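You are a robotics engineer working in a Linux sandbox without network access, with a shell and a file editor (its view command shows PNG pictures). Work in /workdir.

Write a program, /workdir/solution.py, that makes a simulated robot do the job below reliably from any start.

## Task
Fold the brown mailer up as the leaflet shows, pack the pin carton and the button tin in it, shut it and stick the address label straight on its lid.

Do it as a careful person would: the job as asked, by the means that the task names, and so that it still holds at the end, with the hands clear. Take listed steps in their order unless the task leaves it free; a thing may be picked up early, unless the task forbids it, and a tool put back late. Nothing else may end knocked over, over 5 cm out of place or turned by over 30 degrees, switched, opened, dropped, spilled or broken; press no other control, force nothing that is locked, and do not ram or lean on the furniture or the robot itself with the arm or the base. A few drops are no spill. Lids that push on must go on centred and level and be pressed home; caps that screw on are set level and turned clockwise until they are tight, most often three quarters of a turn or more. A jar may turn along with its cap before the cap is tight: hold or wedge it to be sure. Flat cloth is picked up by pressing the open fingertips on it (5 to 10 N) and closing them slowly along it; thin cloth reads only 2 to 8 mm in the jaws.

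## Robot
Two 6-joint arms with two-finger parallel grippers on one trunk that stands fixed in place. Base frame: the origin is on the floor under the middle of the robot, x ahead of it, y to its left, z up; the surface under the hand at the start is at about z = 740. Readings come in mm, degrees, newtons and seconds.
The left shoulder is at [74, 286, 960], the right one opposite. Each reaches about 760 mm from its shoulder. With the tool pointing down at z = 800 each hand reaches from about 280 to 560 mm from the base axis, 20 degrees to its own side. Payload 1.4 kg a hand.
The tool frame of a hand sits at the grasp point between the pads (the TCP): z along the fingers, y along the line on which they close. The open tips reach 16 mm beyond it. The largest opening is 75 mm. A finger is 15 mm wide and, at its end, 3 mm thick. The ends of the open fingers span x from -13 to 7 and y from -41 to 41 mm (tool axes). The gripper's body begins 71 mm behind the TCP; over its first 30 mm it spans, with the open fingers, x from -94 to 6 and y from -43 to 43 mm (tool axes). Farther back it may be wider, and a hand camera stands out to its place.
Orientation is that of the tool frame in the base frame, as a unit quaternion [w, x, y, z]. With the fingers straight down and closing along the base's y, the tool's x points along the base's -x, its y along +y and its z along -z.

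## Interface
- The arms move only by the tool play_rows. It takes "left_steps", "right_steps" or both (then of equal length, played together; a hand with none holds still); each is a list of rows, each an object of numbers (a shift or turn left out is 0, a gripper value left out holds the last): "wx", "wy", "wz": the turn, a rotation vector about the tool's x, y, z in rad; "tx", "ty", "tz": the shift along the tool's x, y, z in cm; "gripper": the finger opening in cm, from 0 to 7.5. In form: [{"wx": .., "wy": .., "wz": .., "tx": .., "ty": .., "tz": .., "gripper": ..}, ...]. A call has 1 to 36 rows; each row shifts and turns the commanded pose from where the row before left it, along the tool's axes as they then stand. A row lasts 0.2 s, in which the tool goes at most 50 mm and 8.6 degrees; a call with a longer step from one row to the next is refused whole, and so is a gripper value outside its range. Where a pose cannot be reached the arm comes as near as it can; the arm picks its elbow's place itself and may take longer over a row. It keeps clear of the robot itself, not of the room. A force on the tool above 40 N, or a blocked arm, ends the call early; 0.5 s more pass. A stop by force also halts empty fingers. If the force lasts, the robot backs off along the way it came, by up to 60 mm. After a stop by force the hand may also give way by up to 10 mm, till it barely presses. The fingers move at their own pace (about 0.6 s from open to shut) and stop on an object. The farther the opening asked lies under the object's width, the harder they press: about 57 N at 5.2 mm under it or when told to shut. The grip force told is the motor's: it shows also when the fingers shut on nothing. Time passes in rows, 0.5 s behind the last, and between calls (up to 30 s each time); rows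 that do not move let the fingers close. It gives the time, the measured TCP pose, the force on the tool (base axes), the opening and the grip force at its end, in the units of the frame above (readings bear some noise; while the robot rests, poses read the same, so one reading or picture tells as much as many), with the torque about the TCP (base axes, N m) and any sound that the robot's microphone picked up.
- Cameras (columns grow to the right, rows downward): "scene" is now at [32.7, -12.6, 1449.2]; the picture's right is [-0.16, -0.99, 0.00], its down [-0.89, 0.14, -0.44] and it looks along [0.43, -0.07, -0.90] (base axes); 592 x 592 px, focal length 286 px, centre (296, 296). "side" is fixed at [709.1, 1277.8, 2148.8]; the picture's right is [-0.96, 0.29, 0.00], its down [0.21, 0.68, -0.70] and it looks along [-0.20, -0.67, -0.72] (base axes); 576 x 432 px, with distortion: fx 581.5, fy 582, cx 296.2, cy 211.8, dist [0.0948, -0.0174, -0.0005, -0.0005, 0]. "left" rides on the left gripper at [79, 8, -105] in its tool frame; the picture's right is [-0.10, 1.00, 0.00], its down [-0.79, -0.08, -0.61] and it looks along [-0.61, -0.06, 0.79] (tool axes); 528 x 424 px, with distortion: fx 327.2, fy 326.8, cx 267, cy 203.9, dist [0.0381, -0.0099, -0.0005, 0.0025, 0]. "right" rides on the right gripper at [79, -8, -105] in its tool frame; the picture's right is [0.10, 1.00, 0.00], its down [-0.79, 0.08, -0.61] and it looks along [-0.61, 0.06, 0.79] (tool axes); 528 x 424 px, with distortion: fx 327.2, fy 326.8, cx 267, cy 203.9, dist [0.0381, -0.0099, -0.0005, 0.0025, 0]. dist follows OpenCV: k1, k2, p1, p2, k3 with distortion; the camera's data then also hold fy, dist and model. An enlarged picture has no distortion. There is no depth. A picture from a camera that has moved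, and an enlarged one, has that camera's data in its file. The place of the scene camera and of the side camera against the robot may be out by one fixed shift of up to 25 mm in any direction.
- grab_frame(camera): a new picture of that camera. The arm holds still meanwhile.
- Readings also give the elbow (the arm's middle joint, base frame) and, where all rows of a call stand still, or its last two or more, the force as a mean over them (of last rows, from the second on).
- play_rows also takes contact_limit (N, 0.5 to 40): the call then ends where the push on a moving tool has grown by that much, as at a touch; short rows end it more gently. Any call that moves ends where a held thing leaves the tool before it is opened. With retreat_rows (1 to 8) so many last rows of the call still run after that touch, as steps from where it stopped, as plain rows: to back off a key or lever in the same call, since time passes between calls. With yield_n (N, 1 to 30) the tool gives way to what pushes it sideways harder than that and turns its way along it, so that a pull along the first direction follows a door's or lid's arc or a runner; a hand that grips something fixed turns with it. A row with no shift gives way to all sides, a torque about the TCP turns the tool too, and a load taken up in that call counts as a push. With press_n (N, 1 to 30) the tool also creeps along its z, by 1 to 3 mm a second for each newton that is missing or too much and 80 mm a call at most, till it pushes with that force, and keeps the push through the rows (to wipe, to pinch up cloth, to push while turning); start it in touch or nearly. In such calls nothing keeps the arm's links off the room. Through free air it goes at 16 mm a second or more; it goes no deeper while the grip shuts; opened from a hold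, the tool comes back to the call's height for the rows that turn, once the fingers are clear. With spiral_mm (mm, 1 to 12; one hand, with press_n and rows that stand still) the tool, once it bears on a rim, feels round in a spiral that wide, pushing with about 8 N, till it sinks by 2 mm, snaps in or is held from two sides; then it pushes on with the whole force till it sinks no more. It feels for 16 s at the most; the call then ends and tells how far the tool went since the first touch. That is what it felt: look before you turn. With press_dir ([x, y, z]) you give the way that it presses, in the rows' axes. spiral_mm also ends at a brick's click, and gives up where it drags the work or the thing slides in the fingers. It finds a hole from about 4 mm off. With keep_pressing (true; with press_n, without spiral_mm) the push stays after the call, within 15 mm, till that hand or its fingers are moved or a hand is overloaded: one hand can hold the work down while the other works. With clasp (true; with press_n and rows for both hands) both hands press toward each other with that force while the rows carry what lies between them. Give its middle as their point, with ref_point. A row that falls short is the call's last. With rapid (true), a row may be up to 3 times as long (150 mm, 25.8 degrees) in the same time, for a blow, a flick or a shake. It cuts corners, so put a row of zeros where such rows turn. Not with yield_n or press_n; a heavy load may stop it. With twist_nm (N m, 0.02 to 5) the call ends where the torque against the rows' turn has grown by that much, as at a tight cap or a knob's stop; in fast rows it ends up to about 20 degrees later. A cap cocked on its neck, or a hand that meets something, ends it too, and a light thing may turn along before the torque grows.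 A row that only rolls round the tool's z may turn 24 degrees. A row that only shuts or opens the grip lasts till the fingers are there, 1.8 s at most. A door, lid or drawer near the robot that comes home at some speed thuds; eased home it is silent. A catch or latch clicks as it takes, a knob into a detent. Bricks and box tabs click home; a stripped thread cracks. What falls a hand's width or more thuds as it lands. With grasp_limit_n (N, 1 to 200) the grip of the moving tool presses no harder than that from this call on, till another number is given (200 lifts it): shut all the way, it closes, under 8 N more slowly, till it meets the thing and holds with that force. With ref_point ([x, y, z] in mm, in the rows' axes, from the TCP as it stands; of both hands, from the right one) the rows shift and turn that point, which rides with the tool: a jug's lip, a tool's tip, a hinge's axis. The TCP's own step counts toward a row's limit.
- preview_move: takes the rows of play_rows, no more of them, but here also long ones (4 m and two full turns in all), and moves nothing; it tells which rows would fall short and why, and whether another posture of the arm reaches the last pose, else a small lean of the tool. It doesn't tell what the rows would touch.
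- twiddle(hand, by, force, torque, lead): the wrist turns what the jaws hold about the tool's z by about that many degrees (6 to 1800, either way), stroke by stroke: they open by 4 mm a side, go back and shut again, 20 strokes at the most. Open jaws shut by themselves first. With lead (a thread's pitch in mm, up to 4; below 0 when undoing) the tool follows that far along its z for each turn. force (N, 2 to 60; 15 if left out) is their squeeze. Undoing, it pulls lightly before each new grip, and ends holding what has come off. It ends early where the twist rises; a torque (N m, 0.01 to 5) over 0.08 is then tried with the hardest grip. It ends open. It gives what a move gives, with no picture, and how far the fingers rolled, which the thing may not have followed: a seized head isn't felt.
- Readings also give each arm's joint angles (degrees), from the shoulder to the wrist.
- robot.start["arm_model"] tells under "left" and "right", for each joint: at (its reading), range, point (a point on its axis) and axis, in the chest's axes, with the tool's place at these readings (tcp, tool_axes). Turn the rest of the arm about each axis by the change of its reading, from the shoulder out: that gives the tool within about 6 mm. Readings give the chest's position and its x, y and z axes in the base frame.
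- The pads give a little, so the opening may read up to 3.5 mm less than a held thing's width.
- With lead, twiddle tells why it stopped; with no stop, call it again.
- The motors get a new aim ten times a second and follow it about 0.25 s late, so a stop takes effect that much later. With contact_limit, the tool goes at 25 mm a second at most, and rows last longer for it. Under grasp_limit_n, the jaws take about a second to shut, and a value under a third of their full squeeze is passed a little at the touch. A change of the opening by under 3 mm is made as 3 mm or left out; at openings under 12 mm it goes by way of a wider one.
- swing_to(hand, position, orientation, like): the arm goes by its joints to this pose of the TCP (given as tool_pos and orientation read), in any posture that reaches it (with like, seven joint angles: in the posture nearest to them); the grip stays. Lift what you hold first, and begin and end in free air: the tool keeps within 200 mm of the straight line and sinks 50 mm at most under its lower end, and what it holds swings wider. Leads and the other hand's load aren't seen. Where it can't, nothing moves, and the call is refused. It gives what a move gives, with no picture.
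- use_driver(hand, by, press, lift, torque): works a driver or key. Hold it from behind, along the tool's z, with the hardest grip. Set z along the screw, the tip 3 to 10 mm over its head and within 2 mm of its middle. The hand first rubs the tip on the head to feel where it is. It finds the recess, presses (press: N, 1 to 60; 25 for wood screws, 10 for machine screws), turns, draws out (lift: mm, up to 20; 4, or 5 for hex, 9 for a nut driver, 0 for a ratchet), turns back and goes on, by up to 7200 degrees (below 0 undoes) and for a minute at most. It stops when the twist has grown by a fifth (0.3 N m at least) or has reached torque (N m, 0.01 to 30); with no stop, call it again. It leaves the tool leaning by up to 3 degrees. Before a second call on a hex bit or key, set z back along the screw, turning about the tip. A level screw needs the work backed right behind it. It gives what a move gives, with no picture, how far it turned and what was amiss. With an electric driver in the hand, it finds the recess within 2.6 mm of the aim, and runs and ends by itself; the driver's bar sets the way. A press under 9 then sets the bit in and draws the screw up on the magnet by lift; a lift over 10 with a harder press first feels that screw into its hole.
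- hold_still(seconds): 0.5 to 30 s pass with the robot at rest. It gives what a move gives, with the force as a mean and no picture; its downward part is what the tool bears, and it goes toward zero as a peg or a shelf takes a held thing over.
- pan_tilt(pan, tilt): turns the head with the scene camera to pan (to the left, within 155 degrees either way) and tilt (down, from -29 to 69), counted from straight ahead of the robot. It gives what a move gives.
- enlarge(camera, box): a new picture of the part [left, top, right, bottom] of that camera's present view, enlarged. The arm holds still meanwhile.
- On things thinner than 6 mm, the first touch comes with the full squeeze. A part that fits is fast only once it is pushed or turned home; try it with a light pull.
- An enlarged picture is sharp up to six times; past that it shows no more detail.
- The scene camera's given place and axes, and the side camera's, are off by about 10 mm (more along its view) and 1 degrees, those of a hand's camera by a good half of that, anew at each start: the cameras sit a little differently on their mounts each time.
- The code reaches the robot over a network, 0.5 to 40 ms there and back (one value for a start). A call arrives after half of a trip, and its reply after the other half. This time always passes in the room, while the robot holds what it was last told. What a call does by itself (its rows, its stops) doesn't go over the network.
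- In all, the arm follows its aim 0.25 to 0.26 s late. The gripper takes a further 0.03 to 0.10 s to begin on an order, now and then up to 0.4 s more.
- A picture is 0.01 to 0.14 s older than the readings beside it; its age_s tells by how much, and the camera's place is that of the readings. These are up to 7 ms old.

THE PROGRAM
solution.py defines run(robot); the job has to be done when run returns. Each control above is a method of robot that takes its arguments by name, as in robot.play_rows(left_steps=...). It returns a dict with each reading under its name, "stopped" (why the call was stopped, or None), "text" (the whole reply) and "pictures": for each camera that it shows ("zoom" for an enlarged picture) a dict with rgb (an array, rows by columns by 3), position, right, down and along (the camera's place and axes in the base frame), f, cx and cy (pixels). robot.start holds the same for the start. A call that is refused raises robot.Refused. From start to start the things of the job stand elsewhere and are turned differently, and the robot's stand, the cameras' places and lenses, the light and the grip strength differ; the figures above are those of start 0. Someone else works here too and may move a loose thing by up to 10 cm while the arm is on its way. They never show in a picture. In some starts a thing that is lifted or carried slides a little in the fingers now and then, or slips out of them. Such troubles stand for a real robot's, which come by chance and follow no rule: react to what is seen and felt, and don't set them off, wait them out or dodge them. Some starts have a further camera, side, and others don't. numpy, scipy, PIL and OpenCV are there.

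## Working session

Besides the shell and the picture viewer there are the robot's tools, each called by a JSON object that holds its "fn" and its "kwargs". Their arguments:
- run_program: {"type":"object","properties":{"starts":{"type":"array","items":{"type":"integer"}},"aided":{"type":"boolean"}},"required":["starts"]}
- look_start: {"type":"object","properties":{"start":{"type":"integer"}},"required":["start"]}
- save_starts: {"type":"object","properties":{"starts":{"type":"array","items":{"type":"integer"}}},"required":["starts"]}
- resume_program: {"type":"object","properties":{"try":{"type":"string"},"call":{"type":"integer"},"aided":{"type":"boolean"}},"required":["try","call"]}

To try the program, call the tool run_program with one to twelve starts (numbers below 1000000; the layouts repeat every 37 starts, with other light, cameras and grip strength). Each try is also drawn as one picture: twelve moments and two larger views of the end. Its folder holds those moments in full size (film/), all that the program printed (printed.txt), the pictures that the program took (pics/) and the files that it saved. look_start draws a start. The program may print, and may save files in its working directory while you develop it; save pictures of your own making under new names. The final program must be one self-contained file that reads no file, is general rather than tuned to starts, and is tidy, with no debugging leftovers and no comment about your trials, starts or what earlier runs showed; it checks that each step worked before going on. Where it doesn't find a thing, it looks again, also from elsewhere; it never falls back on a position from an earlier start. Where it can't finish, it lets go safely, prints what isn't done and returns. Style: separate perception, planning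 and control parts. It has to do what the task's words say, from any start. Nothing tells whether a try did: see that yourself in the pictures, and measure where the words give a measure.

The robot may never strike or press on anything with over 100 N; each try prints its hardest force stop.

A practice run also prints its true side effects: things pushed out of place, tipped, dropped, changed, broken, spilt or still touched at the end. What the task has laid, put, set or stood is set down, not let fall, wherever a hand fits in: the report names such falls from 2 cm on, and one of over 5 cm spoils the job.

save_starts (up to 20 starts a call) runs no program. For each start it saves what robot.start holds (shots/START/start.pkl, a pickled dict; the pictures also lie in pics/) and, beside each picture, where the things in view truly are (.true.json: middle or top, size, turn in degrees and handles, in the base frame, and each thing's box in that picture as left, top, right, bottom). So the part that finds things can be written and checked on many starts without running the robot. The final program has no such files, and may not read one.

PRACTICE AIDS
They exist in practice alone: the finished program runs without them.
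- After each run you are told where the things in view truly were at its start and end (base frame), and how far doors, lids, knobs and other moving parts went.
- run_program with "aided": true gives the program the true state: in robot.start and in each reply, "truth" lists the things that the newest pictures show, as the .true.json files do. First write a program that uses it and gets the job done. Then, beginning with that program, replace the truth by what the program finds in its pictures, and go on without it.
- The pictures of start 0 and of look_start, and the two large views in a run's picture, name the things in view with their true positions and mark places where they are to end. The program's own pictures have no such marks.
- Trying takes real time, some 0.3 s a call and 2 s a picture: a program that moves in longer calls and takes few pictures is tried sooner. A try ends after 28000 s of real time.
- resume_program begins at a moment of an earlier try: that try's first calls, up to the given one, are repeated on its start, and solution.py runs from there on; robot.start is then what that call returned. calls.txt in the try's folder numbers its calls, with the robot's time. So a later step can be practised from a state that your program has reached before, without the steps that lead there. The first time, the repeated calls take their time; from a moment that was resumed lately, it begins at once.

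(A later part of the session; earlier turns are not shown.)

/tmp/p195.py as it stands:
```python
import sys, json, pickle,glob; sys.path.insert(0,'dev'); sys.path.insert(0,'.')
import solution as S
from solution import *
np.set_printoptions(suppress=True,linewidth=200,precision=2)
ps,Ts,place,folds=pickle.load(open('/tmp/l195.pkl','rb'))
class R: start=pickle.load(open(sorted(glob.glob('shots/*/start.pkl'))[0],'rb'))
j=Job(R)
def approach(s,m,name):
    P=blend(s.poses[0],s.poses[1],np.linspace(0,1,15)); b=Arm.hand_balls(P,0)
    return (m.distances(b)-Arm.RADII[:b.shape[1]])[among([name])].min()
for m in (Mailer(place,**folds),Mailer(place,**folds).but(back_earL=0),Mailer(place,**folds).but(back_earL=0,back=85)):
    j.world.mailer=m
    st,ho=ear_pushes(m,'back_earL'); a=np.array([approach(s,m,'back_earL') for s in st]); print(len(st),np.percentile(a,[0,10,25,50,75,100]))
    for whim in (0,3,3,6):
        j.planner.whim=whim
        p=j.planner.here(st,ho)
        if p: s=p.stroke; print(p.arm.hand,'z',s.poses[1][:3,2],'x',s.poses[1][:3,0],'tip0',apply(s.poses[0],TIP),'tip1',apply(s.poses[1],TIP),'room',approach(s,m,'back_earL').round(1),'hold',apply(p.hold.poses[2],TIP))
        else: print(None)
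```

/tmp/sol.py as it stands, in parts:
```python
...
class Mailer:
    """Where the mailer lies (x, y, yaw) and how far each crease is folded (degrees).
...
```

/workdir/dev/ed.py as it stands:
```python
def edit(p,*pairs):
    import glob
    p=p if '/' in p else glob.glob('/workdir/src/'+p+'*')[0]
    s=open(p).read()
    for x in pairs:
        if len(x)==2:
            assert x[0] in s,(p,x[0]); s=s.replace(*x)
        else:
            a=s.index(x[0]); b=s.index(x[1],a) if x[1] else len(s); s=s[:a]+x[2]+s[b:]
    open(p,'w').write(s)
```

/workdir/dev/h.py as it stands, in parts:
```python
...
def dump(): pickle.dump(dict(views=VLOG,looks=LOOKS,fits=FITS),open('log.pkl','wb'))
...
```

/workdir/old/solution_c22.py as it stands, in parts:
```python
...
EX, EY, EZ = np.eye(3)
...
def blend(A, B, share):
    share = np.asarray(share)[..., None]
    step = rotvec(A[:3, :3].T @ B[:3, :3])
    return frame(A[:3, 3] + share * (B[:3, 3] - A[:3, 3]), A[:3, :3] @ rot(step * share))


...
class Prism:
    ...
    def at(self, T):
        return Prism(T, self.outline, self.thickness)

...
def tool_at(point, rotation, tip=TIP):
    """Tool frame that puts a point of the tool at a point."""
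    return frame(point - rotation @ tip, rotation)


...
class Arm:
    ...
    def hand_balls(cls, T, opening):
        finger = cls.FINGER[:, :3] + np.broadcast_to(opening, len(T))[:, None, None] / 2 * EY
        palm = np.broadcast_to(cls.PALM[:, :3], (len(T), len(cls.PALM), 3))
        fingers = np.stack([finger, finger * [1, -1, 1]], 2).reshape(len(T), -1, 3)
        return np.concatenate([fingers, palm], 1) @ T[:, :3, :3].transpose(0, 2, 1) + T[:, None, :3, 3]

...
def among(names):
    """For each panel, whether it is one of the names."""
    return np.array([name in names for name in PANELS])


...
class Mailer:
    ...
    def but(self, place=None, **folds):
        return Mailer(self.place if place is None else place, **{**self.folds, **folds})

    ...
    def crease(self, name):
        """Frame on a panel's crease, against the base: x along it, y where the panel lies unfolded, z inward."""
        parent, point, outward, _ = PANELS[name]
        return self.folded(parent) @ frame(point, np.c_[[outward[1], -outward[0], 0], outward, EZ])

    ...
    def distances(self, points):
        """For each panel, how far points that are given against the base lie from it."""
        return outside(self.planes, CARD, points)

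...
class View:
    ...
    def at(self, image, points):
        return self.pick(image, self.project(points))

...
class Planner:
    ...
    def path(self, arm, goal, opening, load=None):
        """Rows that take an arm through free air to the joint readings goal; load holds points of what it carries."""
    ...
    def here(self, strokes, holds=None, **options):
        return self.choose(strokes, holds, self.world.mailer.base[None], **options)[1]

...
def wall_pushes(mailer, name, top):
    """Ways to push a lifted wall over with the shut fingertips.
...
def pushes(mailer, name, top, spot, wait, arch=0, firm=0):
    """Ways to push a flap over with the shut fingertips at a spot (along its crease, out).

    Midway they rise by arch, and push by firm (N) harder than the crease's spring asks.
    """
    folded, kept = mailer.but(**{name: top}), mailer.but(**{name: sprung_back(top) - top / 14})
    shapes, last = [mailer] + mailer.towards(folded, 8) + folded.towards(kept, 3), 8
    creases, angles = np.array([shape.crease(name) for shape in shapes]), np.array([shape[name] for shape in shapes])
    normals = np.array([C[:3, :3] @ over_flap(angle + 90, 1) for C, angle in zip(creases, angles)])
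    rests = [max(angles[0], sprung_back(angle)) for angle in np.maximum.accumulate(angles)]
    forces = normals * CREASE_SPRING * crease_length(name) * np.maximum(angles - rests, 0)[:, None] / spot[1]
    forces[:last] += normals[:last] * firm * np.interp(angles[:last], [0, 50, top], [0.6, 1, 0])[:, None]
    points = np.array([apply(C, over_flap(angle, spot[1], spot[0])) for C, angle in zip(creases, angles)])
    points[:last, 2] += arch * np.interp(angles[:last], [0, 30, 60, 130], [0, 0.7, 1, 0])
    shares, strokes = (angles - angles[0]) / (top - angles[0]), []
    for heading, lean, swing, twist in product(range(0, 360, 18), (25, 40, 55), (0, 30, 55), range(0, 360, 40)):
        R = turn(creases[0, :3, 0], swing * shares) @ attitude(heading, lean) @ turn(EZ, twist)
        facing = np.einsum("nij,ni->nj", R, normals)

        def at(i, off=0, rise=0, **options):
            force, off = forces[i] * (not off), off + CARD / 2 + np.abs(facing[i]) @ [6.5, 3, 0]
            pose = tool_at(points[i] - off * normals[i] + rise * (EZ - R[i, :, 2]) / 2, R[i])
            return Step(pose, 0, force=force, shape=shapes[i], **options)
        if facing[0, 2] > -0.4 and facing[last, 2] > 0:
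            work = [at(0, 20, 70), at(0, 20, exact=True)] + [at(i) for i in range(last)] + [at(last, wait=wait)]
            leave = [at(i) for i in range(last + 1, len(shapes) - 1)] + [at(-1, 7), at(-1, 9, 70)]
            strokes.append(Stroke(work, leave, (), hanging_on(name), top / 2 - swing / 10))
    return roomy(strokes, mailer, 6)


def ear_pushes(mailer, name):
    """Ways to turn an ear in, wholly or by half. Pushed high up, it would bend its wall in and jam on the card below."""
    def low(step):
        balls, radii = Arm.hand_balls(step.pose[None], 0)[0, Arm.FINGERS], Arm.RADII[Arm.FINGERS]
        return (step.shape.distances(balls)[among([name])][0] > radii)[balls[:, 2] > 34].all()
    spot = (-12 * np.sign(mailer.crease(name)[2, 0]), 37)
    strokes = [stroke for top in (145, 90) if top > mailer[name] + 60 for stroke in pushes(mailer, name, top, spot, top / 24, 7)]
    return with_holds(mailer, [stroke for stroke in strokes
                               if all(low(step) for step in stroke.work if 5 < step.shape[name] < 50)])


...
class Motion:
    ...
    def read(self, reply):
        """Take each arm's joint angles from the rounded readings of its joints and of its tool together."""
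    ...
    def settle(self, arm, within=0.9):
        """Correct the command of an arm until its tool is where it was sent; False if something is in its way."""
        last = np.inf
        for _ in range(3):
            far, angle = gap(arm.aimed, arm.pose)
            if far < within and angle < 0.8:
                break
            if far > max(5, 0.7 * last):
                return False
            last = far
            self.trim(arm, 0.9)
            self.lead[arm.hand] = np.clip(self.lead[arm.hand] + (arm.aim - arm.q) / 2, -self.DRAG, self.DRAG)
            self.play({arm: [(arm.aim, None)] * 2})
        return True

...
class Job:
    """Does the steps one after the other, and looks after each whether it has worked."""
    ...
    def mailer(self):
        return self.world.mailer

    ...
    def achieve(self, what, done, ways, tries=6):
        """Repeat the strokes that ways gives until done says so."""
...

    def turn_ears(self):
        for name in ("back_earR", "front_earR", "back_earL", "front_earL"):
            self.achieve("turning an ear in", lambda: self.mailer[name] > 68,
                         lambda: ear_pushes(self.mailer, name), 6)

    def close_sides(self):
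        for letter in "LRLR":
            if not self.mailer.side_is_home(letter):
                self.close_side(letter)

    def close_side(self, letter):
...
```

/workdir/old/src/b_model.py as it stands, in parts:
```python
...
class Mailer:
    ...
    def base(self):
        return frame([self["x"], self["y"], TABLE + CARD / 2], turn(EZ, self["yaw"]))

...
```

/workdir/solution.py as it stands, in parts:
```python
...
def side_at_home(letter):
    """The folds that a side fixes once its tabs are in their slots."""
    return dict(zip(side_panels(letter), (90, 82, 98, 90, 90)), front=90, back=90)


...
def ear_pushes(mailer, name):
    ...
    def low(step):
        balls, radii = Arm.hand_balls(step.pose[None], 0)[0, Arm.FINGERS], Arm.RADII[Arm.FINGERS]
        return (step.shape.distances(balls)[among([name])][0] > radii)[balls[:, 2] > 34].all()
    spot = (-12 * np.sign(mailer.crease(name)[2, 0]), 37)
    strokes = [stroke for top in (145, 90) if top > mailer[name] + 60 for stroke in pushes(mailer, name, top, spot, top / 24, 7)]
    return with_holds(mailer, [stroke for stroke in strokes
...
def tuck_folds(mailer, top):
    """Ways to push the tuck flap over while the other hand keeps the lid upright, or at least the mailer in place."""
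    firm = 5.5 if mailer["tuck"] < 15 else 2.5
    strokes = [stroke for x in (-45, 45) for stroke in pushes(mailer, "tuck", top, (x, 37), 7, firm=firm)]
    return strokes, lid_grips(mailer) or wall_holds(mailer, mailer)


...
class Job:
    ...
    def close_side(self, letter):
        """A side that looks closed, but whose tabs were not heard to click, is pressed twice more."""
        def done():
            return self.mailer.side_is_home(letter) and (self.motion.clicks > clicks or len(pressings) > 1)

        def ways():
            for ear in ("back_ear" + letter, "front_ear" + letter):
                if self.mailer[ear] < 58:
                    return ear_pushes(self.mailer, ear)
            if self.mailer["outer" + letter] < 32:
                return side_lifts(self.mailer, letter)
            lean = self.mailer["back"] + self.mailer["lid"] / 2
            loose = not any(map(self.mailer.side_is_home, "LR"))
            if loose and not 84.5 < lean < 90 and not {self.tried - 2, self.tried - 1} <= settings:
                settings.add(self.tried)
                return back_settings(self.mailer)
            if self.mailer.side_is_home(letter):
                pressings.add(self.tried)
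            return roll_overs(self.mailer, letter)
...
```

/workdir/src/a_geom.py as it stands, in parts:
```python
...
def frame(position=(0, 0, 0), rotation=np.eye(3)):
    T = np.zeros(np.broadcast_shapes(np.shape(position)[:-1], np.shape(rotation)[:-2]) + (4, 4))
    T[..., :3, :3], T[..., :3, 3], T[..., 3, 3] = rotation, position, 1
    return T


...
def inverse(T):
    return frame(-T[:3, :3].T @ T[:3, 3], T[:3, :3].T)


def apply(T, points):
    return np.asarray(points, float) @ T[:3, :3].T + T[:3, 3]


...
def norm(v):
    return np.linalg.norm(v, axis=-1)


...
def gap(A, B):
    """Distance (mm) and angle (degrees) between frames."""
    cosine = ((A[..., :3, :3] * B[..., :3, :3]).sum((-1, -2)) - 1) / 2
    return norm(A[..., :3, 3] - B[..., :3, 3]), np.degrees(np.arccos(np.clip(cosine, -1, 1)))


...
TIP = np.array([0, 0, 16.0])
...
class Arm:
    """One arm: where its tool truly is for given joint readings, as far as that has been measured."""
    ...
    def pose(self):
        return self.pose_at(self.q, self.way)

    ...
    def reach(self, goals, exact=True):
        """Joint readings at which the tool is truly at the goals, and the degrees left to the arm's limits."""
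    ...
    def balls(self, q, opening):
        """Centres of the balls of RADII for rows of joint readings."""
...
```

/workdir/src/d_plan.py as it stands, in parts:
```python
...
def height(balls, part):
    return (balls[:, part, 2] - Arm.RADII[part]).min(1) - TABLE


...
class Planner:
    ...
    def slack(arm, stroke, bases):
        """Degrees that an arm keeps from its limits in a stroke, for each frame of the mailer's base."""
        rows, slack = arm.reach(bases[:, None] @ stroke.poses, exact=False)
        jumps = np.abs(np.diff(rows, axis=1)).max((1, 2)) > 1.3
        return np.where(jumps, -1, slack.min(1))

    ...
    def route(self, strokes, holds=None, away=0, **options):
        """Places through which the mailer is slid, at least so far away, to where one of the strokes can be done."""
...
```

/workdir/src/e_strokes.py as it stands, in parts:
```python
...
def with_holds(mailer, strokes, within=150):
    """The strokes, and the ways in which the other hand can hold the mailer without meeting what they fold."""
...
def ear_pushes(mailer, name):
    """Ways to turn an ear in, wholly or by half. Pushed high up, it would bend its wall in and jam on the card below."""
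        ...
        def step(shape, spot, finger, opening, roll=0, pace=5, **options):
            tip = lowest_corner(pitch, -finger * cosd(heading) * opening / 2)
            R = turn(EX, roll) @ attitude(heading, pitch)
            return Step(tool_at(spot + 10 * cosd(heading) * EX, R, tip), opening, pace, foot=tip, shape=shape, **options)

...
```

```bash
cd /workdir && cat >> /tmp/p195.py <<'E'
m=Mailer(place,**folds); j.world.mailer=m; j.planner.whim=0
st,ho=ear_pushes(m,'back_earL')
from scipy.spatial.transform import Rotation as Ro
A=m.base[:3,:3].T@Ro.from_quat([0.222,0.827,-0.515,0.028]).as_matrix()
arm=j.arms[0]
for s in sorted(st,key=lambda s:gap(frame([0,0,0],A),frame([0,0,0],s.poses[1][:3,:3]))[1])[:8]:
    b=arm.balls(arm.reach(m.base@s.poses,exact=False)[0],0)
    print(round(gap(frame([0,0,0],A),frame([0,0,0],s.poses[1][:3,:3]))[1]),'z',s.poses[1][:3,2],'x',s.poses[1][:3,0],apply(s.poses[0],TIP),apply(s.poses[1],TIP),'room',approach(s,m,'back_earL').round(1),'merit',round(s.merit),'slack',j.planner.slack(arm,s,m.base[None]),height(b,Arm.WHOLE).min().round(1))
print(A[:,2],A[:,0])
E
sed -i 's/^for m in (Mailer.*/for m in ():/' /tmp/p195.py; python3 /tmp/p195.py; grep -n "pushes(" src/*.py; grep -n "def wing_folds" -A22 src/e_strokes.py
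```

```text
10 z [ 0.78 -0.25 -0.57] x [-0.4  -0.91 -0.14] [-141.7   105.41   62.35] [-114.44   96.55    7.27] room 13.0 merit 80 slack [-5.33] 5.5
41 z [ 0.66 -0.48 -0.57] x [-0.28 -0.87  0.41] [-137.66  113.33   62.36] [-114.46   96.48    7.29] room 17.7 merit 69 slack [-17.19] 0.2
41 z [ 0.66 -0.48 -0.57] x [-0.28 -0.87  0.41] [-137.66  113.33   62.36] [-114.46   96.48    7.29] room 17.7 merit 82 slack [-17.19] 0.2
43 z [ 0.52 -0.38 -0.77] x [-0.2  -0.93  0.32] [-132.66  109.71   69.1 ] [-114.46   96.49    7.29] room 16.3 merit 70 slack [-17.19] 6.2
44 z [ 0.48 -0.66 -0.57] x [-0.53 -0.74  0.41] [-131.57  119.01   62.52] [-114.72   95.81    7.45] room 20.0 merit 69 slack [-27.86] 6.5
45 z [ 0.78 -0.25 -0.57] x [ 0.01 -0.91  0.41] [-141.69  105.43   62.34] [-114.43   96.57    7.27] room 13.0 merit 104 slack [-4.48] -6.2
45 z [ 0.78 -0.25 -0.57] x [ 0.01 -0.91  0.41] [-141.69  105.43   62.34] [-114.43   96.57    7.27] room 13.0 merit 67 slack [-4.48] -6.2
45 z [ 0.78 -0.25 -0.57] x [ 0.01 -0.91  0.41] [-141.69  105.43   62.34] [-114.43   96.57    7.27] room 13.0 merit 84 slack [-4.48] -6.2
[ 0.87 -0.17 -0.47] [-0.32 -0.91 -0.28]
src/e_strokes.py:237:def wall_pushes(mailer, name, top):
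src/e_strokes.py:303:def pushes(mailer, name, top, spot, wait, arch=0, firm=0):
src/e_strokes.py:333:def ear_pushes(mailer, name):
src/e_strokes.py:339:    strokes = [stroke for top in (145, 90) if top > mailer[name] + 60 for stroke in pushes(mailer, name, top, spot, top / 24, 7)]
src/e_strokes.py:450:    strokes = [stroke for x in (-45, 45) for stroke in pushes(mailer, "tuck", top, (x, 37), 7, firm=firm)]
src/h_job.py:64:                    wall_pushes(self.mailer.but(rear=0), "back", 100) if attempt else (pats(self.mailer), None))))
src/h_job.py:99:                         lambda: wall_pushes(self.mailer, name, top + min(2 * self.tried, 7)))
src/h_job.py:110:                         lambda: ear_pushes(self.mailer, name), 6)
src/h_job.py:125:                    return ear_pushes(self.mailer, ear)
404:def wing_folds(mailer, letter):
405-    """Ways to lay a wing flat on the lid: one fingertip leads it round, the other stays behind the lid, and they shut.
406-
407-    A crease that is still stiff is first broken in by turning the wing between the fingers.
408-    """
409-    name, side = "wing" + letter, 1 if letter == "R" else -1
410-    soft, broken, over, flat, kept = (mailer.but(**{name: angle}) for angle in (max(mailer[name], 16), 44, 120, 171, 103))
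411-    strokes = []
412-    for pitch, y in ((34, 178), (42, 172), (50, 165), (58, 158), (64, 144), (70, 146)):
413-        def pinching(shape, opening, back=0, **options):
414-            return astride_lid(shape, name, side, pitch, (26, 168, 0), opening, back, **options)
415-
416-        def at(shape, off=0, back=0, **options):
417-            angle, early = shape[name], np.interp(shape[name], [60, 130], [1, 0])
418-            _, x, z = over_flap(angle, 24 + 11 * early) + over_flap(angle - 90, off + CARD / 2) - max(0, 4 * cosd(angle)) * EZ
419-            behind = max(np.interp(angle, [100, 125], [13, CARD / 2]) + off / 3, 14 - z)
420-            spot = x, y + (167 - y) * early, (z - behind) / 2
421-            return astride_lid(shape, "lid", side, pitch, spot, z + behind, back, **options)
422-        work = [at(soft, 18, 60), at(soft, 18, exact=True), at(soft, pace=5)]
423-        if mailer[name] < soft[name]:
424-            work[:0] = [pinching(mailer, 30, 70), pinching(mailer, 30, exact=True), pinching(mailer, 0, wait=0.4),
425-                        pinching(broken, 0, wait=1), pinching(soft, 0), pinching(soft, 24, wait=0.4), pinching(soft, 24, 60)]
426-        work += [at(shape, pace=5, force=shape.folded(name)[:3, 2] * np.interp(shape[name], [50, 120, 140], [3, 1.8, 0]))
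```

```bash
cd /workdir && python3 - <<'E'
import glob,re,numpy as np
rows=[]
for f in sorted(glob.glob('runs/1[3-5]*/trace.txt')):
    try: T={int(l.split()[0]):float(l.split()[1]) for l in open(f.replace('trace','calls')) if l.split()[0].isdigit()}
    except Exception as e: continue
    L={}
    for l in open(f):
        m=re.match(r'(\d+) t=',l)
        if m: L[int(m[1])]=l
    for n,l in L.items():
        if n+1 in T and n in T and n-1 in T and T[n+1]-T[n]<1.05 and T[n+1]-T[n]>0.8 and T[n]-T[n-1]>1.6 and n+1 in L:
            e=re.findall(r'e=\[([^\]]*)\]',l); e2=re.findall(r'e=\[([^\]]*)\]',L[n+1])
            if len(e)==1 and e2: rows.append((np.linalg.norm(np.array(e[0].split(),float)),np.linalg.norm(np.array(e2[0].split(),float)),f,n,l.strip()[:90],L[n+1].strip()[:130]))
a=np.array([r[0] for r in rows]); print(len(a),np.percentile(a,[50,90,99,99.9,100]))
for r in sorted(rows,reverse=True)[:14]: print(round(r[0]),round(r[1]),*r[2:])
E
```

```text
1221 [ 2.          3.16227766  5.19615242 50.76767806 51.23475383]
51 0 runs/152_start61/trace.txt 142 142 t=339 r tip=[103 63 28] e=[5 22 46] F=[-3 -0 0] w=45 B=[435 -20 -123],0 beR=0 back=15  143 t=340 l tip=[-106 -155 297] e=[-0 0 -0] F=[1 -4 -3] w=75 B=[435 -20 -123],0
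51 1 runs/140_start37/trace.txt 179 179 t=454 l tip=[-96 64 25] e=[-2 22 46] F=[0 -0 2] w=45 B=[376 -158 -67],0 back=14 stoppe 180 t=455 l tip=[-96 65 26] e=[0 1 1] F=[4 -3 1] w=45 r tip=[118 -87 260] e=[0 -0 -0] F=[3 2 2] w=75 B=[376 -158 -67],1
50 1 runs/140_start38/trace.txt 269 269 t=687 l tip=[-104 63 27] e=[8 22 44] F=[-1 -1 4] w=46 B=[400 8 -84],0 beL=0 back=18 st 270 t=688 r tip=[166 -65 296] e=[0 -0 -1] F=[-1 2 -0] w=75 B=[400 8 -84],0
48 1 runs/143_start44/trace.txt 262 262 t=704 r tip=[99 64 27] e=[-0 20 44] F=[4 -2 3] w=45 B=[467 77 -116],2 back=11 stopped  263 t=705 l tip=[-130 -126 296] e=[-1 0 -1] F=[-2 5 2] w=75 r tip=[100 64 28] e=[0 1 1] F=[3 -0 4] w=45 B=[467 77 -116],3
42 0 runs/151_start50/trace.txt 192 192 t=436 r tip=[103 66 25] e=[6 15 39] F=[-2 -2 2] w=42 B=[339 96 -103],1 beR=6 oR=-3 tR= 193 t=437 r tip=[103 66 24] e=[0 0 -0] F=[-0 -1 3] w=43 B=[339 96 -103],0 beR=-0 oR=0 back=22
10 1 runs/152_start119/trace.txt 230 230 t=592 l tip=[-29 -75 10] e=[2 -5 9] F=[-1 0 5] w=42 B=[341 -43 -70],0 front=55 stopped 231 t=593 r tip=[340 -222 252] e=[-1 -0 -0] F=[-2 -0 -1] w=75 B=[341 -43 -70],0
8 1 runs/150_start50/trace.txt 195 195 t=451 r tip=[98 88 5] e=[-3 7 3] F=[5 -4 2] w=43 B=[344 104 -107],0  stopped in row 5  196 t=452 r tip=[99 87 5] e=[1 -0 -0] F=[6 -3 1] w=43 B=[344 104 -107],0
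8 1 runs/143_start48/trace.txt 183 183 t=476 l tip=[-56 -75 9] e=[2 -2 7] F=[-1 -1 5] w=41 B=[400 44 -62],0 front=56 stopped  184 t=477 r tip=[127 -130 291] e=[-0 -0 1] F=[-0 -1 0] w=75 B=[400 44 -62],0
7 5 runs/140_start37/trace.txt 383 383 t=1025 l tip=[56 -62 44] e=[5 -0 5] F=[-8 -2 1] w=28 B=[409 -141 -70],0 384 t=1026 l tip=[48 -62 35] e=[-3 -1 -4] F=[3 -0 2] w=28 B=[409 -141 -70],0
6 5 runs/151_start50/trace.txt 156 156 t=361 r tip=[106 84 6] e=[4 0 5] F=[-0 2 11] w=60 B=[351 95 -105],0 beR=1 oR=-0 back=- 157 t=362 r tip=[105 83 5] e=[3 0 4] F=[-2 3 16] w=60 B=[351 95 -105],0
5 7 runs/152_start87/trace.txt 745 745 t=2087 r tip=[45 82 205] e=[-2 1 5] F=[1 -2 5] w=0 B=[432 40 -90],0 tuck=-4 746 t=2088 r tip=[44 85 204] e=[-2 5 5] F=[-2 1 7] w=0 B=[432 40 -90],0 tuck=-8
5 2 runs/143_start78/trace.txt 311 311 t=830 l tip=[-93 141 71] e=[-2 -1 -5] F=[-1 7 -4] w=0 B=[390 -40 -79],0 312 t=830 l tip=[-92 143 76] e=[-1 1 -1] F=[0 -0 -2] w=0 B=[390 -40 -79],0
5 3 runs/140_start38/trace.txt 481 481 t=1278 l tip=[-107 169 40] e=[-1 -1 -5] F=[1 8 -4] w=0 B=[356 -20 -70],0 482 t=1279 l tip=[-104 173 43] e=[1 3 -1] F=[-0 2 -2] w=0 B=[356 -20 -70],0
5 2 runs/152_start58/trace.txt 298 298 t=751 l tip=[-92 141 71] e=[-1 -1 -5] F=[-1 7 -4] w=0 B=[374 -16 -80],0 299 t=752 l tip=[-92 144 76] e=[-1 2 -0] F=[1 -1 -1] w=0 B=[374 -16 -80],0
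```

```bash
cd /workdir && python3 - <<'E'
exec(open('dev/ed.py').read())
edit('f',("        last = np.inf\n        for _ in range(3):\n            far, angle = gap(arm.aimed, arm.pose)","        most = 12\n        for _ in range(3):\n            far, angle = gap(arm.aimed, arm.pose)"),
 ("            if far > max(5, 0.7 * last):\n                return False\n            last = far\n","            if far > most:\n                return False\n            most = max(5, 0.7 * far)\n"))
edit('e',("def pushes(mailer, name, top, spot, wait, arch=0, firm=0):","def pushes(mailer, name, top, spot, wait, berth=20, arch=0, firm=0):"),
 ("    Midway they rise by arch, and push by firm (N) harder than the crease's spring asks.","    They come from berth behind the flap. Midway they rise by arch, and push by firm (N) harder than the crease's spring asks."),
 ("            pose = tool_at(points[i] - off * normals[i] + rise * (EZ - R[i, :, 2]) / 2, R[i])","            pose = tool_at(points[i] - off * np.minimum(normals[i], [1, 1, 0.1]) + rise * (EZ - R[i, :, 2]) / 2, R[i])"),
 ("            work = [at(0, 20, 70), at(0, 20, exact=True)] + [at(i) for i in range(last)] + [at(last, wait=wait)]","            work = [at(0, berth, 70), at(0, 20, exact=True)] + [at(i) for i in range(last)] + [at(last, wait=wait)]"),
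 ("""    spot = (-12 * np.sign(mailer.crease(name)[2, 0]), 37)
    strokes = [stroke for top in (145, 90) if top > mailer[name] + 60 for stroke in pushes(mailer, name, top, spot, top / 24, 7)]
""","""    spot, berth = (-12 * np.sign(mailer.crease(name)[2, 0]), 37), np.interp(mailer[name], [-20, 30], [40, 20])
    strokes = [stroke for top in (145, 90) if top > mailer[name] + 60
               for stroke in pushes(mailer, name, top, spot, top / 24, berth, arch=7)]
"""))
edit('h',("""    def turn_ears(self):
        for name in ("back_earR", "front_earR", "back_earL", "front_earL"):
            self.achieve("turning an ear in", lambda: self.mailer[name] > 68,
                         lambda: ear_pushes(self.mailer, name), 6)
""","""    def turn_ears(self):
        \"\"\"A wall that has been bent back is folded again, as long as no ear is in the way of that.\"\"\"
        def ways():
            if self.mailer[wall] < 70 and all(self.mailer[f"{wall}_ear{each}"] < 20 for each in "LR"):
                return wall_pushes(self.mailer, wall, 149)
            return ear_pushes(self.mailer, ear)
        for letter, wall in product("RL", ("back", "front")):
            ear = f"{wall}_ear{letter}"
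            self.achieve("turning an ear in", lambda: self.mailer[ear] > 68, ways, 6)
"""))
E
cat src/*.py > /tmp/new_solution.py; cp old/solution_c22.py /tmp/old_solution.py
cat > /tmp/f195.py <<'E'
import sys, pickle,glob,importlib; sys.path.insert(0,'/tmp')
S=importlib.import_module(sys.argv[1]); globals().update(vars(S))
class R: start=pickle.load(open(sorted(glob.glob('shots/*/start.pkl'))[0],'rb'))
j=Job(R)
def approach(s,m,name):
    P=blend(s.poses[0],s.poses[1],np.linspace(0,1,15)); b=Arm.hand_balls(P,0)
    return (m.distances(b)-Arm.RADII[:b.shape[1]])[among([name])].min()
m0=Mailer([430,0,-90],front=83,back=85); m2=m0.but(back_earR=78,front_earR=78)
places=list(product((370,410,450),(-90,0,90),(-120,-90,-60)))
cases=[('back_earR',m0),('front_earR',m0.but(back_earR=78)),('back_earL',m2),('front_earL',m2.but(back_earL=78)),('back_earL',m2.but(back=77,back_earL=-21)),('back_earL',m2.but(back=59,back_earL=-15))]
name,m=cases[int(sys.argv[2])]
st,ho=ear_pushes(m,name); out=[]
for pl in places:
    j.world.mailer=m.but(pl); p=j.planner.here(st,ho)
    if p: out.append(approach(p.stroke,m,name))
print(sys.argv[2],sys.argv[1],name,m['back'],len(st),len(out),'of',len(places),np.round(np.percentile(out,[0,50,100])) if out else '')
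E
nproc; time (for c in 0 1 2 3 4 5; do for v in old_solution new_solution; do OMP_NUM_THREADS=1 OPENBLAS_NUM_THREADS=1 python3 /tmp/f195.py $v $c & done; done | sort; wait)
```

```text
2
0 new_solution back_earR 85 62 16 of 27 [ 9.  9. 20.]
0 old_solution back_earR 85 62 16 of 27 [ 9.  9. 20.]
1 new_solution front_earR 85 190 23 of 27 [ 8. 13. 20.]
1 old_solution front_earR 85 190 24 of 27 [ 8. 13. 20.]
2 new_solution back_earL 85 62 16 of 27 [ 9.  9. 20.]
2 old_solution back_earL 85 62 16 of 27 [ 9.  9. 20.]
3 new_solution front_earL 85 190 23 of 27 [ 8. 13. 19.]
3 old_solution front_earL 85 190 24 of 27 [ 8. 13. 19.]
4 new_solution back_earL 77 37 9 of 27 [13. 14. 14.]
4 old_solution back_earL 77 37 9 of 27 [13. 13. 13.]
5 new_solution back_earL 59 0 0 of 27 
5 old_solution back_earL 59 7 0 of 27 
real	0m56.612s
user	0m0.001s
sys	0m0.008s
```

```bash
cd /workdir && cat > /tmp/g195.py <<'E'
import sys, pickle,glob,importlib,time; sys.path.insert(0,'/tmp')
S=importlib.import_module(sys.argv[1]); globals().update(vars(S))
np.set_printoptions(suppress=True,linewidth=200,precision=2)
class R: start=pickle.load(open(sorted(glob.glob('shots/*/start.pkl'))[0],'rb'))
j=Job(R)
def approach(s,m,name):
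    P=blend(s.poses[0],s.poses[1],np.linspace(0,1,15)); b=Arm.hand_balls(P,0)
    return (m.distances(b)-Arm.RADII[:b.shape[1]])[among([name])][0][:,:4].min()
m2=Mailer([400,-80,-90],front=83,back=85,back_earR=78,front_earR=78); name='back_earL'
for m in (m2,m2.but(back=77,back_earL=-21),m2.but(back=68,back_earL=-15),m2.but(back=59,back_earL=-15)):
    sg=np.sign(m.crease(name)[2,0])
    st=ear_pushes(m,name)[0]
    al=[s for top in (145,90) for s in pushes(m,name,top,(-12*sg,37),5,arch=7)]
    def low(step):
        balls, radii = Arm.hand_balls(step.pose[None], 0)[0, Arm.FINGERS], Arm.RADII[Arm.FINGERS]
        return (step.shape.distances(balls)[among([name])][0] > radii)[sg*apply(inverse(m.crease(name)),balls)[:,0] > 5].all()
    ok=[s for s in al if all(low(t) for t in s.work if 5<t.shape[name]<50)]
    print(sys.argv[1],m['back'],len(st),len(al),len(ok),np.percentile([approach(s,m,name) for s in st] or [0],[0,25,50]))
    if m['back']<70:
        j.world.mailer=m; r=j.planner.route(*with_holds(m,ok),24); print('  route',None if r is None else r[-1])
E
for v in old_solution new_solution; do OMP_NUM_THREADS=1 OPENBLAS_NUM_THREADS=1 python3 /tmp/g195.py $v > /tmp/$v.txt & done; wait; cat /tmp/old_solution.txt /tmp/new_solution.txt
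```

```text
old_solution 85 62 114 64 [12.45 17.64 19.95]
old_solution 77 37 68 42 [11.85 13.22 17.26]
old_solution 68 22 77 42 [ 9.12 10.44 14.52]
  route [430.   0. -60.]
old_solution 59 7 75 31 [ 4.49  7.13 10.46]
  route None
new_solution 85 62 114 64 [18.39 19.61 19.95]
new_solution 77 37 69 43 [17.54 18.59 18.74]
new_solution 68 6 73 41 [14.7  16.33 16.75]
  route [430.  80. -70.]
new_solution 59 0 81 25 [0. 0. 0.]
  route [430. -40. -60.]
```

```bash
cd /workdir && python3 - <<'E'
exec(open('dev/ed.py').read())
edit('e',("""        return (step.shape.distances(balls)[among([name])][0] > radii)[balls[:, 2] > 34].all()
    spot, berth = (-12 * np.sign(mailer.crease(name)[2, 0]), 37), np.interp(mailer[name], [-20, 30], [40, 20])
""","""        high = up * apply(inverse(mailer.crease(name)), balls)[:, 0] > 5
        return (step.shape.distances(balls)[among([name])][0] > radii)[high].all()
    up, berth = np.sign(mailer.crease(name)[2, 0]), np.interp(mailer[name], [-20, 30], [40, 20])
"""),("pushes(mailer, name, top, spot, top / 24, berth, arch=7)","pushes(mailer, name, top, (-12 * up, 37), top / 24, berth, arch=7)"))
E
cat src/*.py > solution.py; cp solution.py /tmp/new_solution.py; python3 -m py_compile solution.py; awk 'length>130' solution.py; diff old/solution_c22.py solution.py
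cat > /tmp/h195.py <<'E'
import sys, pickle,glob,importlib,time; sys.path.insert(0,'/tmp')
S=importlib.import_module(sys.argv[1]); globals().update(vars(S))
m0=Mailer([430,0,-90],front=83,back=85); m2=m0.but(back_earR=78,front_earR=78); out={}
for k,(name,m) in enumerate([('back_earR',m0),('front_earR',m0.but(back_earR=78)),('front_earR',m0.but(back_earR=78,front=90)),('front_earR',m0.but(back_earR=78,front=76)),('back_earR',m2.but(back_earR=50,outerR=45)),('front_earR',m2.but(front_earR=47))]):
    out[k]=np.array([s.poses for s in ear_pushes(m,name)[0]])
h=m0.but(**{**side_at_home('L'),**side_at_home('R')},wingR=100)
for k,m in (('t0',h),('t1',h.but(lid=-6,tuck=-5)),('t2',h.but(lid=10,tuck=40))): out[k]=np.array([s.poses for s in tuck_folds(m,112)[0]])
pickle.dump(out,open(f'/tmp/{sys.argv[1]}.pkl','wb'))
E
for v in old_solution new_solution; do OMP_NUM_THREADS=1 OPENBLAS_NUM_THREADS=1 python3 /tmp/h195.py $v & done; wait; python3 - <<'E'
import pickle,numpy as np
a,b=(pickle.load(open(f'/tmp/{v}_solution.pkl','rb')) for v in ('old','new'))
for k in a: print(k,len(a[k]),len(b[k]), np.abs(a[k]-b[k]).max((0,2,3)).round(1) if len(a[k])==len(b[k]) else '')
E
```

```text
1813c1813
< def pushes(mailer, name, top, spot, wait, arch=0, firm=0):
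---
> def pushes(mailer, name, top, spot, wait, berth=20, arch=0, firm=0):
1816c1816
<     Midway they rise by arch, and push by firm (N) harder than the crease's spring asks.
---
>     They come from berth behind the flap. Midway they rise by arch, and push by firm (N) harder than the crease's spring asks.
1834c1834
<             pose = tool_at(points[i] - off * normals[i] + rise * (EZ - R[i, :, 2]) / 2, R[i])
---
>             pose = tool_at(points[i] - off * np.minimum(normals[i], [1, 1, 0.1]) + rise * (EZ - R[i, :, 2]) / 2, R[i])
1837c1837
<             work = [at(0, 20, 70), at(0, 20, exact=True)] + [at(i) for i in range(last)] + [at(last, wait=wait)]
---
>             work = [at(0, berth, 70), at(0, 20, exact=True)] + [at(i) for i in range(last)] + [at(last, wait=wait)]
1847,1849c1847,1851
<         return (step.shape.distances(balls)[among([name])][0] > radii)[balls[:, 2] > 34].all()
<     spot = (-12 * np.sign(mailer.crease(name)[2, 0]), 37)
<     strokes = [stroke for top in (145, 90) if top > mailer[name] + 60 for stroke in pushes(mailer, name, top, spot, top / 24, 7)]
---
>         high = up * apply(inverse(mailer.crease(name)), balls)[:, 0] > 5
>         return (step.shape.distances(balls)[among([name])][0] > radii)[high].all()
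>     up, berth = np.sign(mailer.crease(name)[2, 0]), np.interp(mailer[name], [-20, 30], [40, 20])
>     strokes = [stroke for top in (145, 90) if top > mailer[name] + 60
>                for stroke in pushes(mailer, name, top, (-12 * up, 37), top / 24, berth, arch=7)]
2249c2251
<         last = np.inf
---
>         most = 12
2254c2256
<             if far > max(5, 0.7 * last):
---
>             if far > most:
2256c2258
<             last = far
---
>             most = max(5, 0.7 * far)
2762,2764c2764,2771
<         for name in ("back_earR", "front_earR", "back_earL", "front_earL"):
<             self.achieve("turning an ear in", lambda: self.mailer[name] > 68,
<                          lambda: ear_pushes(self.mailer, name), 6)
---
>         """A wall that has been bent back is folded again, as long as no ear is in the way of that."""
>         def ways():
>             if self.mailer[wall] < 70 and all(self.mailer[f"{wall}_ear{each}"] < 20 for each in "LR"):
>                 return wall_pushes(self.mailer, wall, 149)
>             return ear_pushes(self.mailer, ear)
>         for letter, wall in product("RL", ("back", "front")):
>             ear = f"{wall}_ear{letter}"
>             self.achieve("turning an ear in", lambda: self.mailer[ear] > 68, ways, 6)
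0 62 64 
1 190 195 
2 193 193 [12.  0.  0.  0.  0.  0.  0.  0.  0.  0.  0.  0.  0.  0.  0.]
3 164 170 
Traceback (most recent call last):
  File "<stdin>", line 3, in <module>
    return umr_maximum(a, axis, None, out, keepdims, initial, where)
numpy.exceptions.AxisError: axis 2 is out of bounds for array of dimension 1
```

```bash
cd /workdir && python3 - <<'E'
import pickle,numpy as np
a,b=(pickle.load(open(f'/tmp/{v}_solution.pkl','rb')) for v in ('old','new'))
for k in a: print(k,len(a[k]),len(b[k]), np.abs(a[k]-b[k]).max((0,2,3)).round(1) if len(a[k])==len(b[k])>0 else '')
exec(open('dev/ed.py').read())
edit('h',("""                if self.mailer[ear] < 58:
                    return ear_pushes(self.mailer, ear)
""","""                if self.mailer[ear] < 58:
                    strokes, holds = ear_pushes(self.mailer, ear)
                    if strokes:  # else the rising side has to push it in
                        return strokes, holds
"""))
E
cat src/*.py > solution.py; python3 -m py_compile solution.py && cp solution.py old/solution_c23.py && rm -rf old/src_c23 && cp -r src old/src_c23; python3 - <<'E'
import sys,pickle,glob; sys.path.insert(0,'/workdir')
from solution import *
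class R: start=pickle.load(open(sorted(glob.glob('/workdir/shots/*/start.pkl'))[0],'rb'))
j=Job(R)
def ach(what,done,ways,tries=6):
    s,h=ways(); print(what,done(),len(s),h and len(h),len(s[0].steps),s[0].touches[:1])
j.achieve=ach
j.world.mailer=Mailer([430,0,-90],front=83,back=62); j.turn_ears()
j.world.mailer=Mailer([430,0,-90],front=83,back=86,back_earL=50,front_earL=78,back_earR=78,front_earR=78,outerL=45); j.close_side('L')
E
```

```text
0 62 64 
1 190 195 
2 193 193 [12.  0.  0.  0.  0.  0.  0.  0.  0.  0.  0.  0.  0.  0.  0.]
3 164 170 
4 0 0 
5 36 36 [0. 0. 0. 0. 0. 0. 0. 0. 0. 0. 0. 0. 0. 0. 0.]
t0 2037 2037 [0. 0. 0. 0. 0. 0. 0. 0. 0. 0. 0. 0. 0. 0. 0.]
t1 1767 1767 [2.6 2.6 0.8 0.  0.  0.  0.  0.  0.  0.  0.  0.  0.  0.  0. ]
t2 2689 2689 [0. 0. 0. 0. 0. 0. 0. 0. 0. 0. 0. 0. 0. 0. 0.]
turning an ear in False 228 6 17 ['back']
turning an ear in False 249 250 15 ['front_earR']
turning an ear in False 228 6 17 ['back']
turning an ear in False 249 250 15 ['front_earL']
closing a side False 3 33 28 ['outerL']
```

{"fn": "run_program", "kwargs": {"starts": [199,200,202,204,205,206,207,208,209,216,217,220], "aided": false}}

```text
start 199: the program ran to its end; ended at 2301 s after 937 calls; force stops 1, the hardest at 40 N; side effects: none; picture: runs/156_start199/film.png
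truly, at the start (base frame, mm): brown mailer middle [530.0, -74.0, 741.0], turned 116.0 degrees; pin carton middle [534.0, 418.0, 748.0], turned -13.0 degrees; brown mailer inside top [527.0, -76.0, 743.0], turned 116.0 degrees; button tin middle [485.0, 198.0, 748.0], turned -68.0 degrees; address label middle [497.0, -415.0, 815.0], turned -80.0 degrees; brown mailer tuck flap middle [312.0, -180.0, 741.0], turned to -0.0 degrees (shut 90.0, open 0.0); brown mailer right lid wing middle [337.0, -54.0, 741.0], turned to 0.0 degrees (shut 90.0, open 0.0); brown mailer lid middle [382.0, -146.0, 741.0], turned to -0.0 degrees (shut 90.0, open 0.0); brown mailer back wall middle [455.0, -111.0, 741.0], turned to -0.0 degrees (shut 90.0, open 0.0); brown mailer right back ear middle [407.0, -8.0, 741.0], turned to 0.0 degrees (shut 90.0, open 0.0); brown mailer left lid wing middle [427.0, -239.0, 741.0], turned to 0.0 degrees (shut 90.0, open 0.0); brown mailer left back ear middle [507.0, -212.0, 741.0], turned to 0.0 degrees (shut 90.0, open 0.0); brown mailer right outer wall middle [477.0, 36.0, 741.0], turned to -0.0 degrees (shut 90.0, open 0.0); brown mailer right wall top middle [463.0, 65.0, 741.0], turned to 0.0 degrees (shut 90.0, open 0.0); brown mailer right inner wall middle [449.0, 93.0, 741.0], turned to 0.0 degrees (shut 90.0, open 0.0); brown mailer left outer wall middle [584.0, -185.0, 741.0], turned to -0.0 degrees (shut 90.0, open 0.0)
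truly, at the end (base frame, mm): brown mailer middle [430.0, -23.0, 741.0], turned -93.0 degrees; pin carton middle [433.0, 10.0, 751.0], turned -3.0 degrees; brown mailer inside top [434.0, -23.0, 743.0], turned -93.0 degrees; button tin middle [426.0, -60.0, 751.0], turned -4.0 degrees; address label middle [430.0, -43.0, 799.0], turned -94.0 degrees; label feeder middle [537.0, -408.0, 777.0], turned -80.0 degrees; brown mailer right wall top middle [426.0, -113.0, 800.0], turned to 81.5 degrees (shut 90.0, open 0.0); brown mailer right front ear middle [395.0, -111.0, 769.0], turned to 89.5 degrees (shut 90.0, open 0.0); brown mailer right outer wall middle [426.0, -116.0, 771.0], turned to 89.6 degrees (shut 90.0, open 0.0); brown mailer right inner wall middle [426.0, -109.0, 772.0], turned to 97.7 degrees (shut 90.0, open 0.0)
truly, parts that move: brown mailer tuck flap turns from 90 (shut) to 0 (open) degrees: -0 at the start, -0 to 115.9 on the way, 88 at the end; brown mailer right lid wing turns from 90 (shut) to 0 (open) degrees: 0 at the start, 0 to 172 on the way, 101.9 at the end; brown mailer lid turns from 90 (shut) to 0 (open) degrees: -0 at the start, -2.6 to 91.5 on the way, 91.5 at the end; brown mailer back wall turns from 90 (shut) to 0 (open) degrees: -0 at the start, -0 to 149.2 on the way, 91 at the end; brown mailer right back ear turns from 90 (shut) to 0 (open) degrees: 0 at the start, -31.2 to 141.7 on the way, 89.5 at the end; brown mailer left lid wing turns from 90 (shut) to 0 (open) degrees: 0 at the start, -0.7 to 172 on the way, 103 at the end; brown mailer left back ear turns from 90 (shut) to 0 (open) degrees: 0 at the start, -31.2 to 148.2 on the way, 89.5 at the end; brown mailer right outer wall turns from 90 (shut) to 0 (open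) degrees: -0 at the start, -2.3 to 90.4 on the way, 89.6 at the end

start 200: the program ran to its end; ended at 2618 s after 1048 calls; force stops 0; side effects: none; picture: runs/156_start200/film.png
truly, at the start (base frame, mm): brown mailer middle [358.0, 94.0, 741.0], turned -57.0 degrees; pin carton middle [481.0, 477.0, 748.0], turned 104.0 degrees; brown mailer inside top [361.0, 96.0, 743.0], turned -57.0 degrees; button tin middle [281.0, 433.0, 748.0], turned 115.0 degrees; address label middle [357.0, -233.0, 815.0], turned -111.0 degrees; brown mailer front wall middle [289.0, 49.0, 741.0], turned to 0.0 degrees (shut 90.0, open 0.0); brown mailer right front ear middle [351.0, -46.0, 741.0], turned to -0.0 degrees (shut 90.0, open 0.0); brown mailer left front ear middle [228.0, 145.0, 741.0], turned to -0.0 degrees (shut 90.0, open 0.0); brown mailer right outer wall middle [425.0, -9.0, 741.0], turned to -0.0 degrees (shut 90.0, open 0.0); brown mailer right wall top middle [442.0, -36.0, 741.0], turned to 0.0 degrees (shut 90.0, open 0.0); brown mailer left inner wall middle [256.0, 250.0, 741.0], turned to 0.0 degrees (shut 90.0, open 0.0); brown mailer left outer wall middle [291.0, 197.0, 741.0], turned to -0.0 degrees (shut 90.0, open 0.0); brown mailer left wall top middle [274.0, 224.0, 741.0], turned to 0.0 degrees (shut 90.0, open 0.0); brown mailer right inner wall middle [460.0, -62.0, 741.0], turned to 0.0 degrees (shut 90.0, open 0.0); brown mailer back wall middle [428.0, 139.0, 741.0], turned to -0.0 degrees (shut 90.0, open 0.0); brown mailer left back ear middle [365.0, 234.0, 741.0], turned to 0.0 degrees (shut 90.0, open 0.0)
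truly, at the end (base frame, mm): brown mailer middle [415.0, 11.0, 741.0], turned -92.0 degrees; pin carton middle [415.0, 43.0, 751.0], turned -2.0 degrees; brown mailer inside top [419.0, 11.0, 743.0], turned -92.0 degrees; button tin middle [409.0, -22.0, 751.0], turned -2.0 degrees; address label middle [418.0, -12.0, 799.0], turned -93.0 degrees; label feeder middle [395.0, -248.0, 777.0], turned -112.0 degrees; brown mailer left wall top middle [418.0, 101.0, 800.0], turned to 90.3 degrees (shut 90.0, open 0.0); brown mailer left front ear middle [387.0, 102.0, 769.0], turned to 89.5 degrees (shut 90.0, open 0.0); brown mailer right wall top middle [412.0, -79.0, 800.0], turned to 81.2 degrees (shut 90.0, open 0.0); brown mailer left outer wall middle [418.0, 104.0, 771.0], turned to 89.5 degrees (shut 90.0, open 0.0); brown mailer left inner wall middle [418.0, 97.0, 771.0], turned to 89.0 degrees (shut 90.0, open 0.0); brown mailer right front ear middle [381.0, -78.0, 769.0], turned to 89.5 degrees (shut 90.0, open 0.0)
truly, parts that move: brown mailer front wall turns from 90 (shut) to 0 (open) degrees: 0 at the start, 0 to 134.5 on the way, 89.4 at the end; brown mailer right front ear turns from 90 (shut) to 0 (open) degrees: -0 at the start, -0.6 to 144.5 on the way, 89.5 at the end; brown mailer left front ear turns from 90 (shut) to 0 (open) degrees: -0 at the start, -0.6 to 145.1 on the way, 89.5 at the end; brown mailer right outer wall turns from 90 (shut) to 0 (open) degrees: -0 at the start, -0 to 90.4 on the way, 89.6 at the end; brown mailer right wall top turns from 90 (shut) to 0 (open) degrees: 0 at the start, -0.2 to 99.1 on the way, 81.2 at the end; brown mailer left inner wall turns from 90 (shut) to 0 (open) degrees: 0 at the start, 0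 to 109.6 on the way, 89 at the end; brown mailer left outer wall turns from 90 (shut) to 0 (open) degrees: -0 at the start, -0 to 90.4 on the way, 89.5 at the end; brown mailer left wall top turns from 90 (shut) to 0 (open) degrees: 0 at the start, -0.3 to 98.6 on the way, 90.3 at the end

start 202: the program ran to its end; ended at 2067 s after 834 calls; force stops 1, the hardest at 42 N; side effects: none; picture: runs/156_start202/film.png
truly, at the start (base frame, mm): brown mailer middle [510.0, 194.0, 741.0], turned 154.0 degrees; pin carton middle [598.0, 480.0, 748.0], turned -48.0 degrees; brown mailer inside top [509.0, 190.0, 743.0], turned 154.0 degrees; button tin middle [461.0, 571.0, 748.0], turned 167.0 degrees; address label middle [459.0, -226.0, 815.0], turned -124.0 degrees; brown mailer right lid wing middle [345.0, 92.0, 741.0], turned to 0.0 degrees (shut 90.0, open 0.0); brown mailer right inner wall middle [343.0, 277.0, 741.0], turned to 0.0 degrees (shut 90.0, open 0.0); brown mailer right wall top middle [372.0, 263.0, 741.0], turned to 0.0 degrees (shut 90.0, open 0.0); brown mailer tuck flap middle [402.0, -23.0, 741.0], turned to -0.0 degrees (shut 90.0, open 0.0); brown mailer lid middle [437.0, 47.0, 741.0], turned to -0.0 degrees (shut 90.0, open 0.0); brown mailer right outer wall middle [401.0, 249.0, 741.0], turned to -0.0 degrees (shut 90.0, open 0.0); brown mailer right front ear middle [445.0, 318.0, 741.0], turned to -0.0 degrees (shut 90.0, open 0.0); brown mailer right back ear middle [372.0, 172.0, 741.0], turned to 0.0 degrees (shut 90.0, open 0.0); brown mailer back wall middle [473.0, 120.0, 741.0], turned to -0.0 degrees (shut 90.0, open 0.0); brown mailer left lid wing middle [529.0, 0.0, 741.0], turned to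 0.0 degrees (shut 90.0, open 0.0); brown mailer front wall middle [547.0, 268.0, 741.0], turned to 0.0 degrees (shut 90.0, open 0.0)
truly, at the end (base frame, mm): brown mailer middle [421.0, 2.0, 741.0], turned -91.0 degrees; pin carton middle [422.0, 33.0, 751.0], turned -2.0 degrees; brown mailer inside top [425.0, 2.0, 743.0], turned -91.0 degrees; button tin middle [418.0, -31.0, 751.0], turned 178.0 degrees; address label middle [425.0, -17.0, 799.0], turned -89.0 degrees; label feeder middle [493.0, -248.0, 777.0], turned -124.0 degrees; brown mailer right wall top middle [419.0, -88.0, 800.0], turned to 82.2 degrees (shut 90.0, open 0.0); brown mailer left wall top middle [423.0, 92.0, 800.0], turned to 83.8 degrees (shut 90.0, open 0.0); brown mailer right front ear middle [389.0, -87.0, 769.0], turned to 89.5 degrees (shut 90.0, open 0.0)
truly, parts that move: brown mailer right lid wing turns from 90 (shut) to 0 (open) degrees: 0 at the start, 0 to 172 on the way, 101.9 at the end; brown mailer right inner wall turns from 90 (shut) to 0 (open) degrees: 0 at the start, 0 to 109.7 on the way, 97 at the end; brown mailer right wall top turns from 90 (shut) to 0 (open) degrees: 0 at the start, 0 to 98.1 on the way, 82.2 at the end; brown mailer tuck flap turns from 90 (shut) to 0 (open) degrees: -0 at the start, -0 to 116 on the way, 88 at the end; brown mailer lid turns from 90 (shut) to 0 (open) degrees: -0 at the start, -4.2 to 91.5 on the way, 91.5 at the end; brown mailer right outer wall turns from 90 (shut) to 0 (open) degrees: -0 at the start, -0 to 90.4 on the way, 89.6 at the end; brown mailer right front ear turns from 90 (shut) to 0 (open) degrees: -0 at the start, -9.4 to 143.2 on the way, 89.5 at the end; brown mailer right back ear turns from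 90 (shut) to 0 (open) degrees: 0 at the start, -60.1 to 143 on the way, 89.5 at the end

start 204: the program ran to its end; ended at 2024 s after 810 calls; force stops 2, the hardest at 43 N; side effects: none; picture: runs/156_start204/film.png
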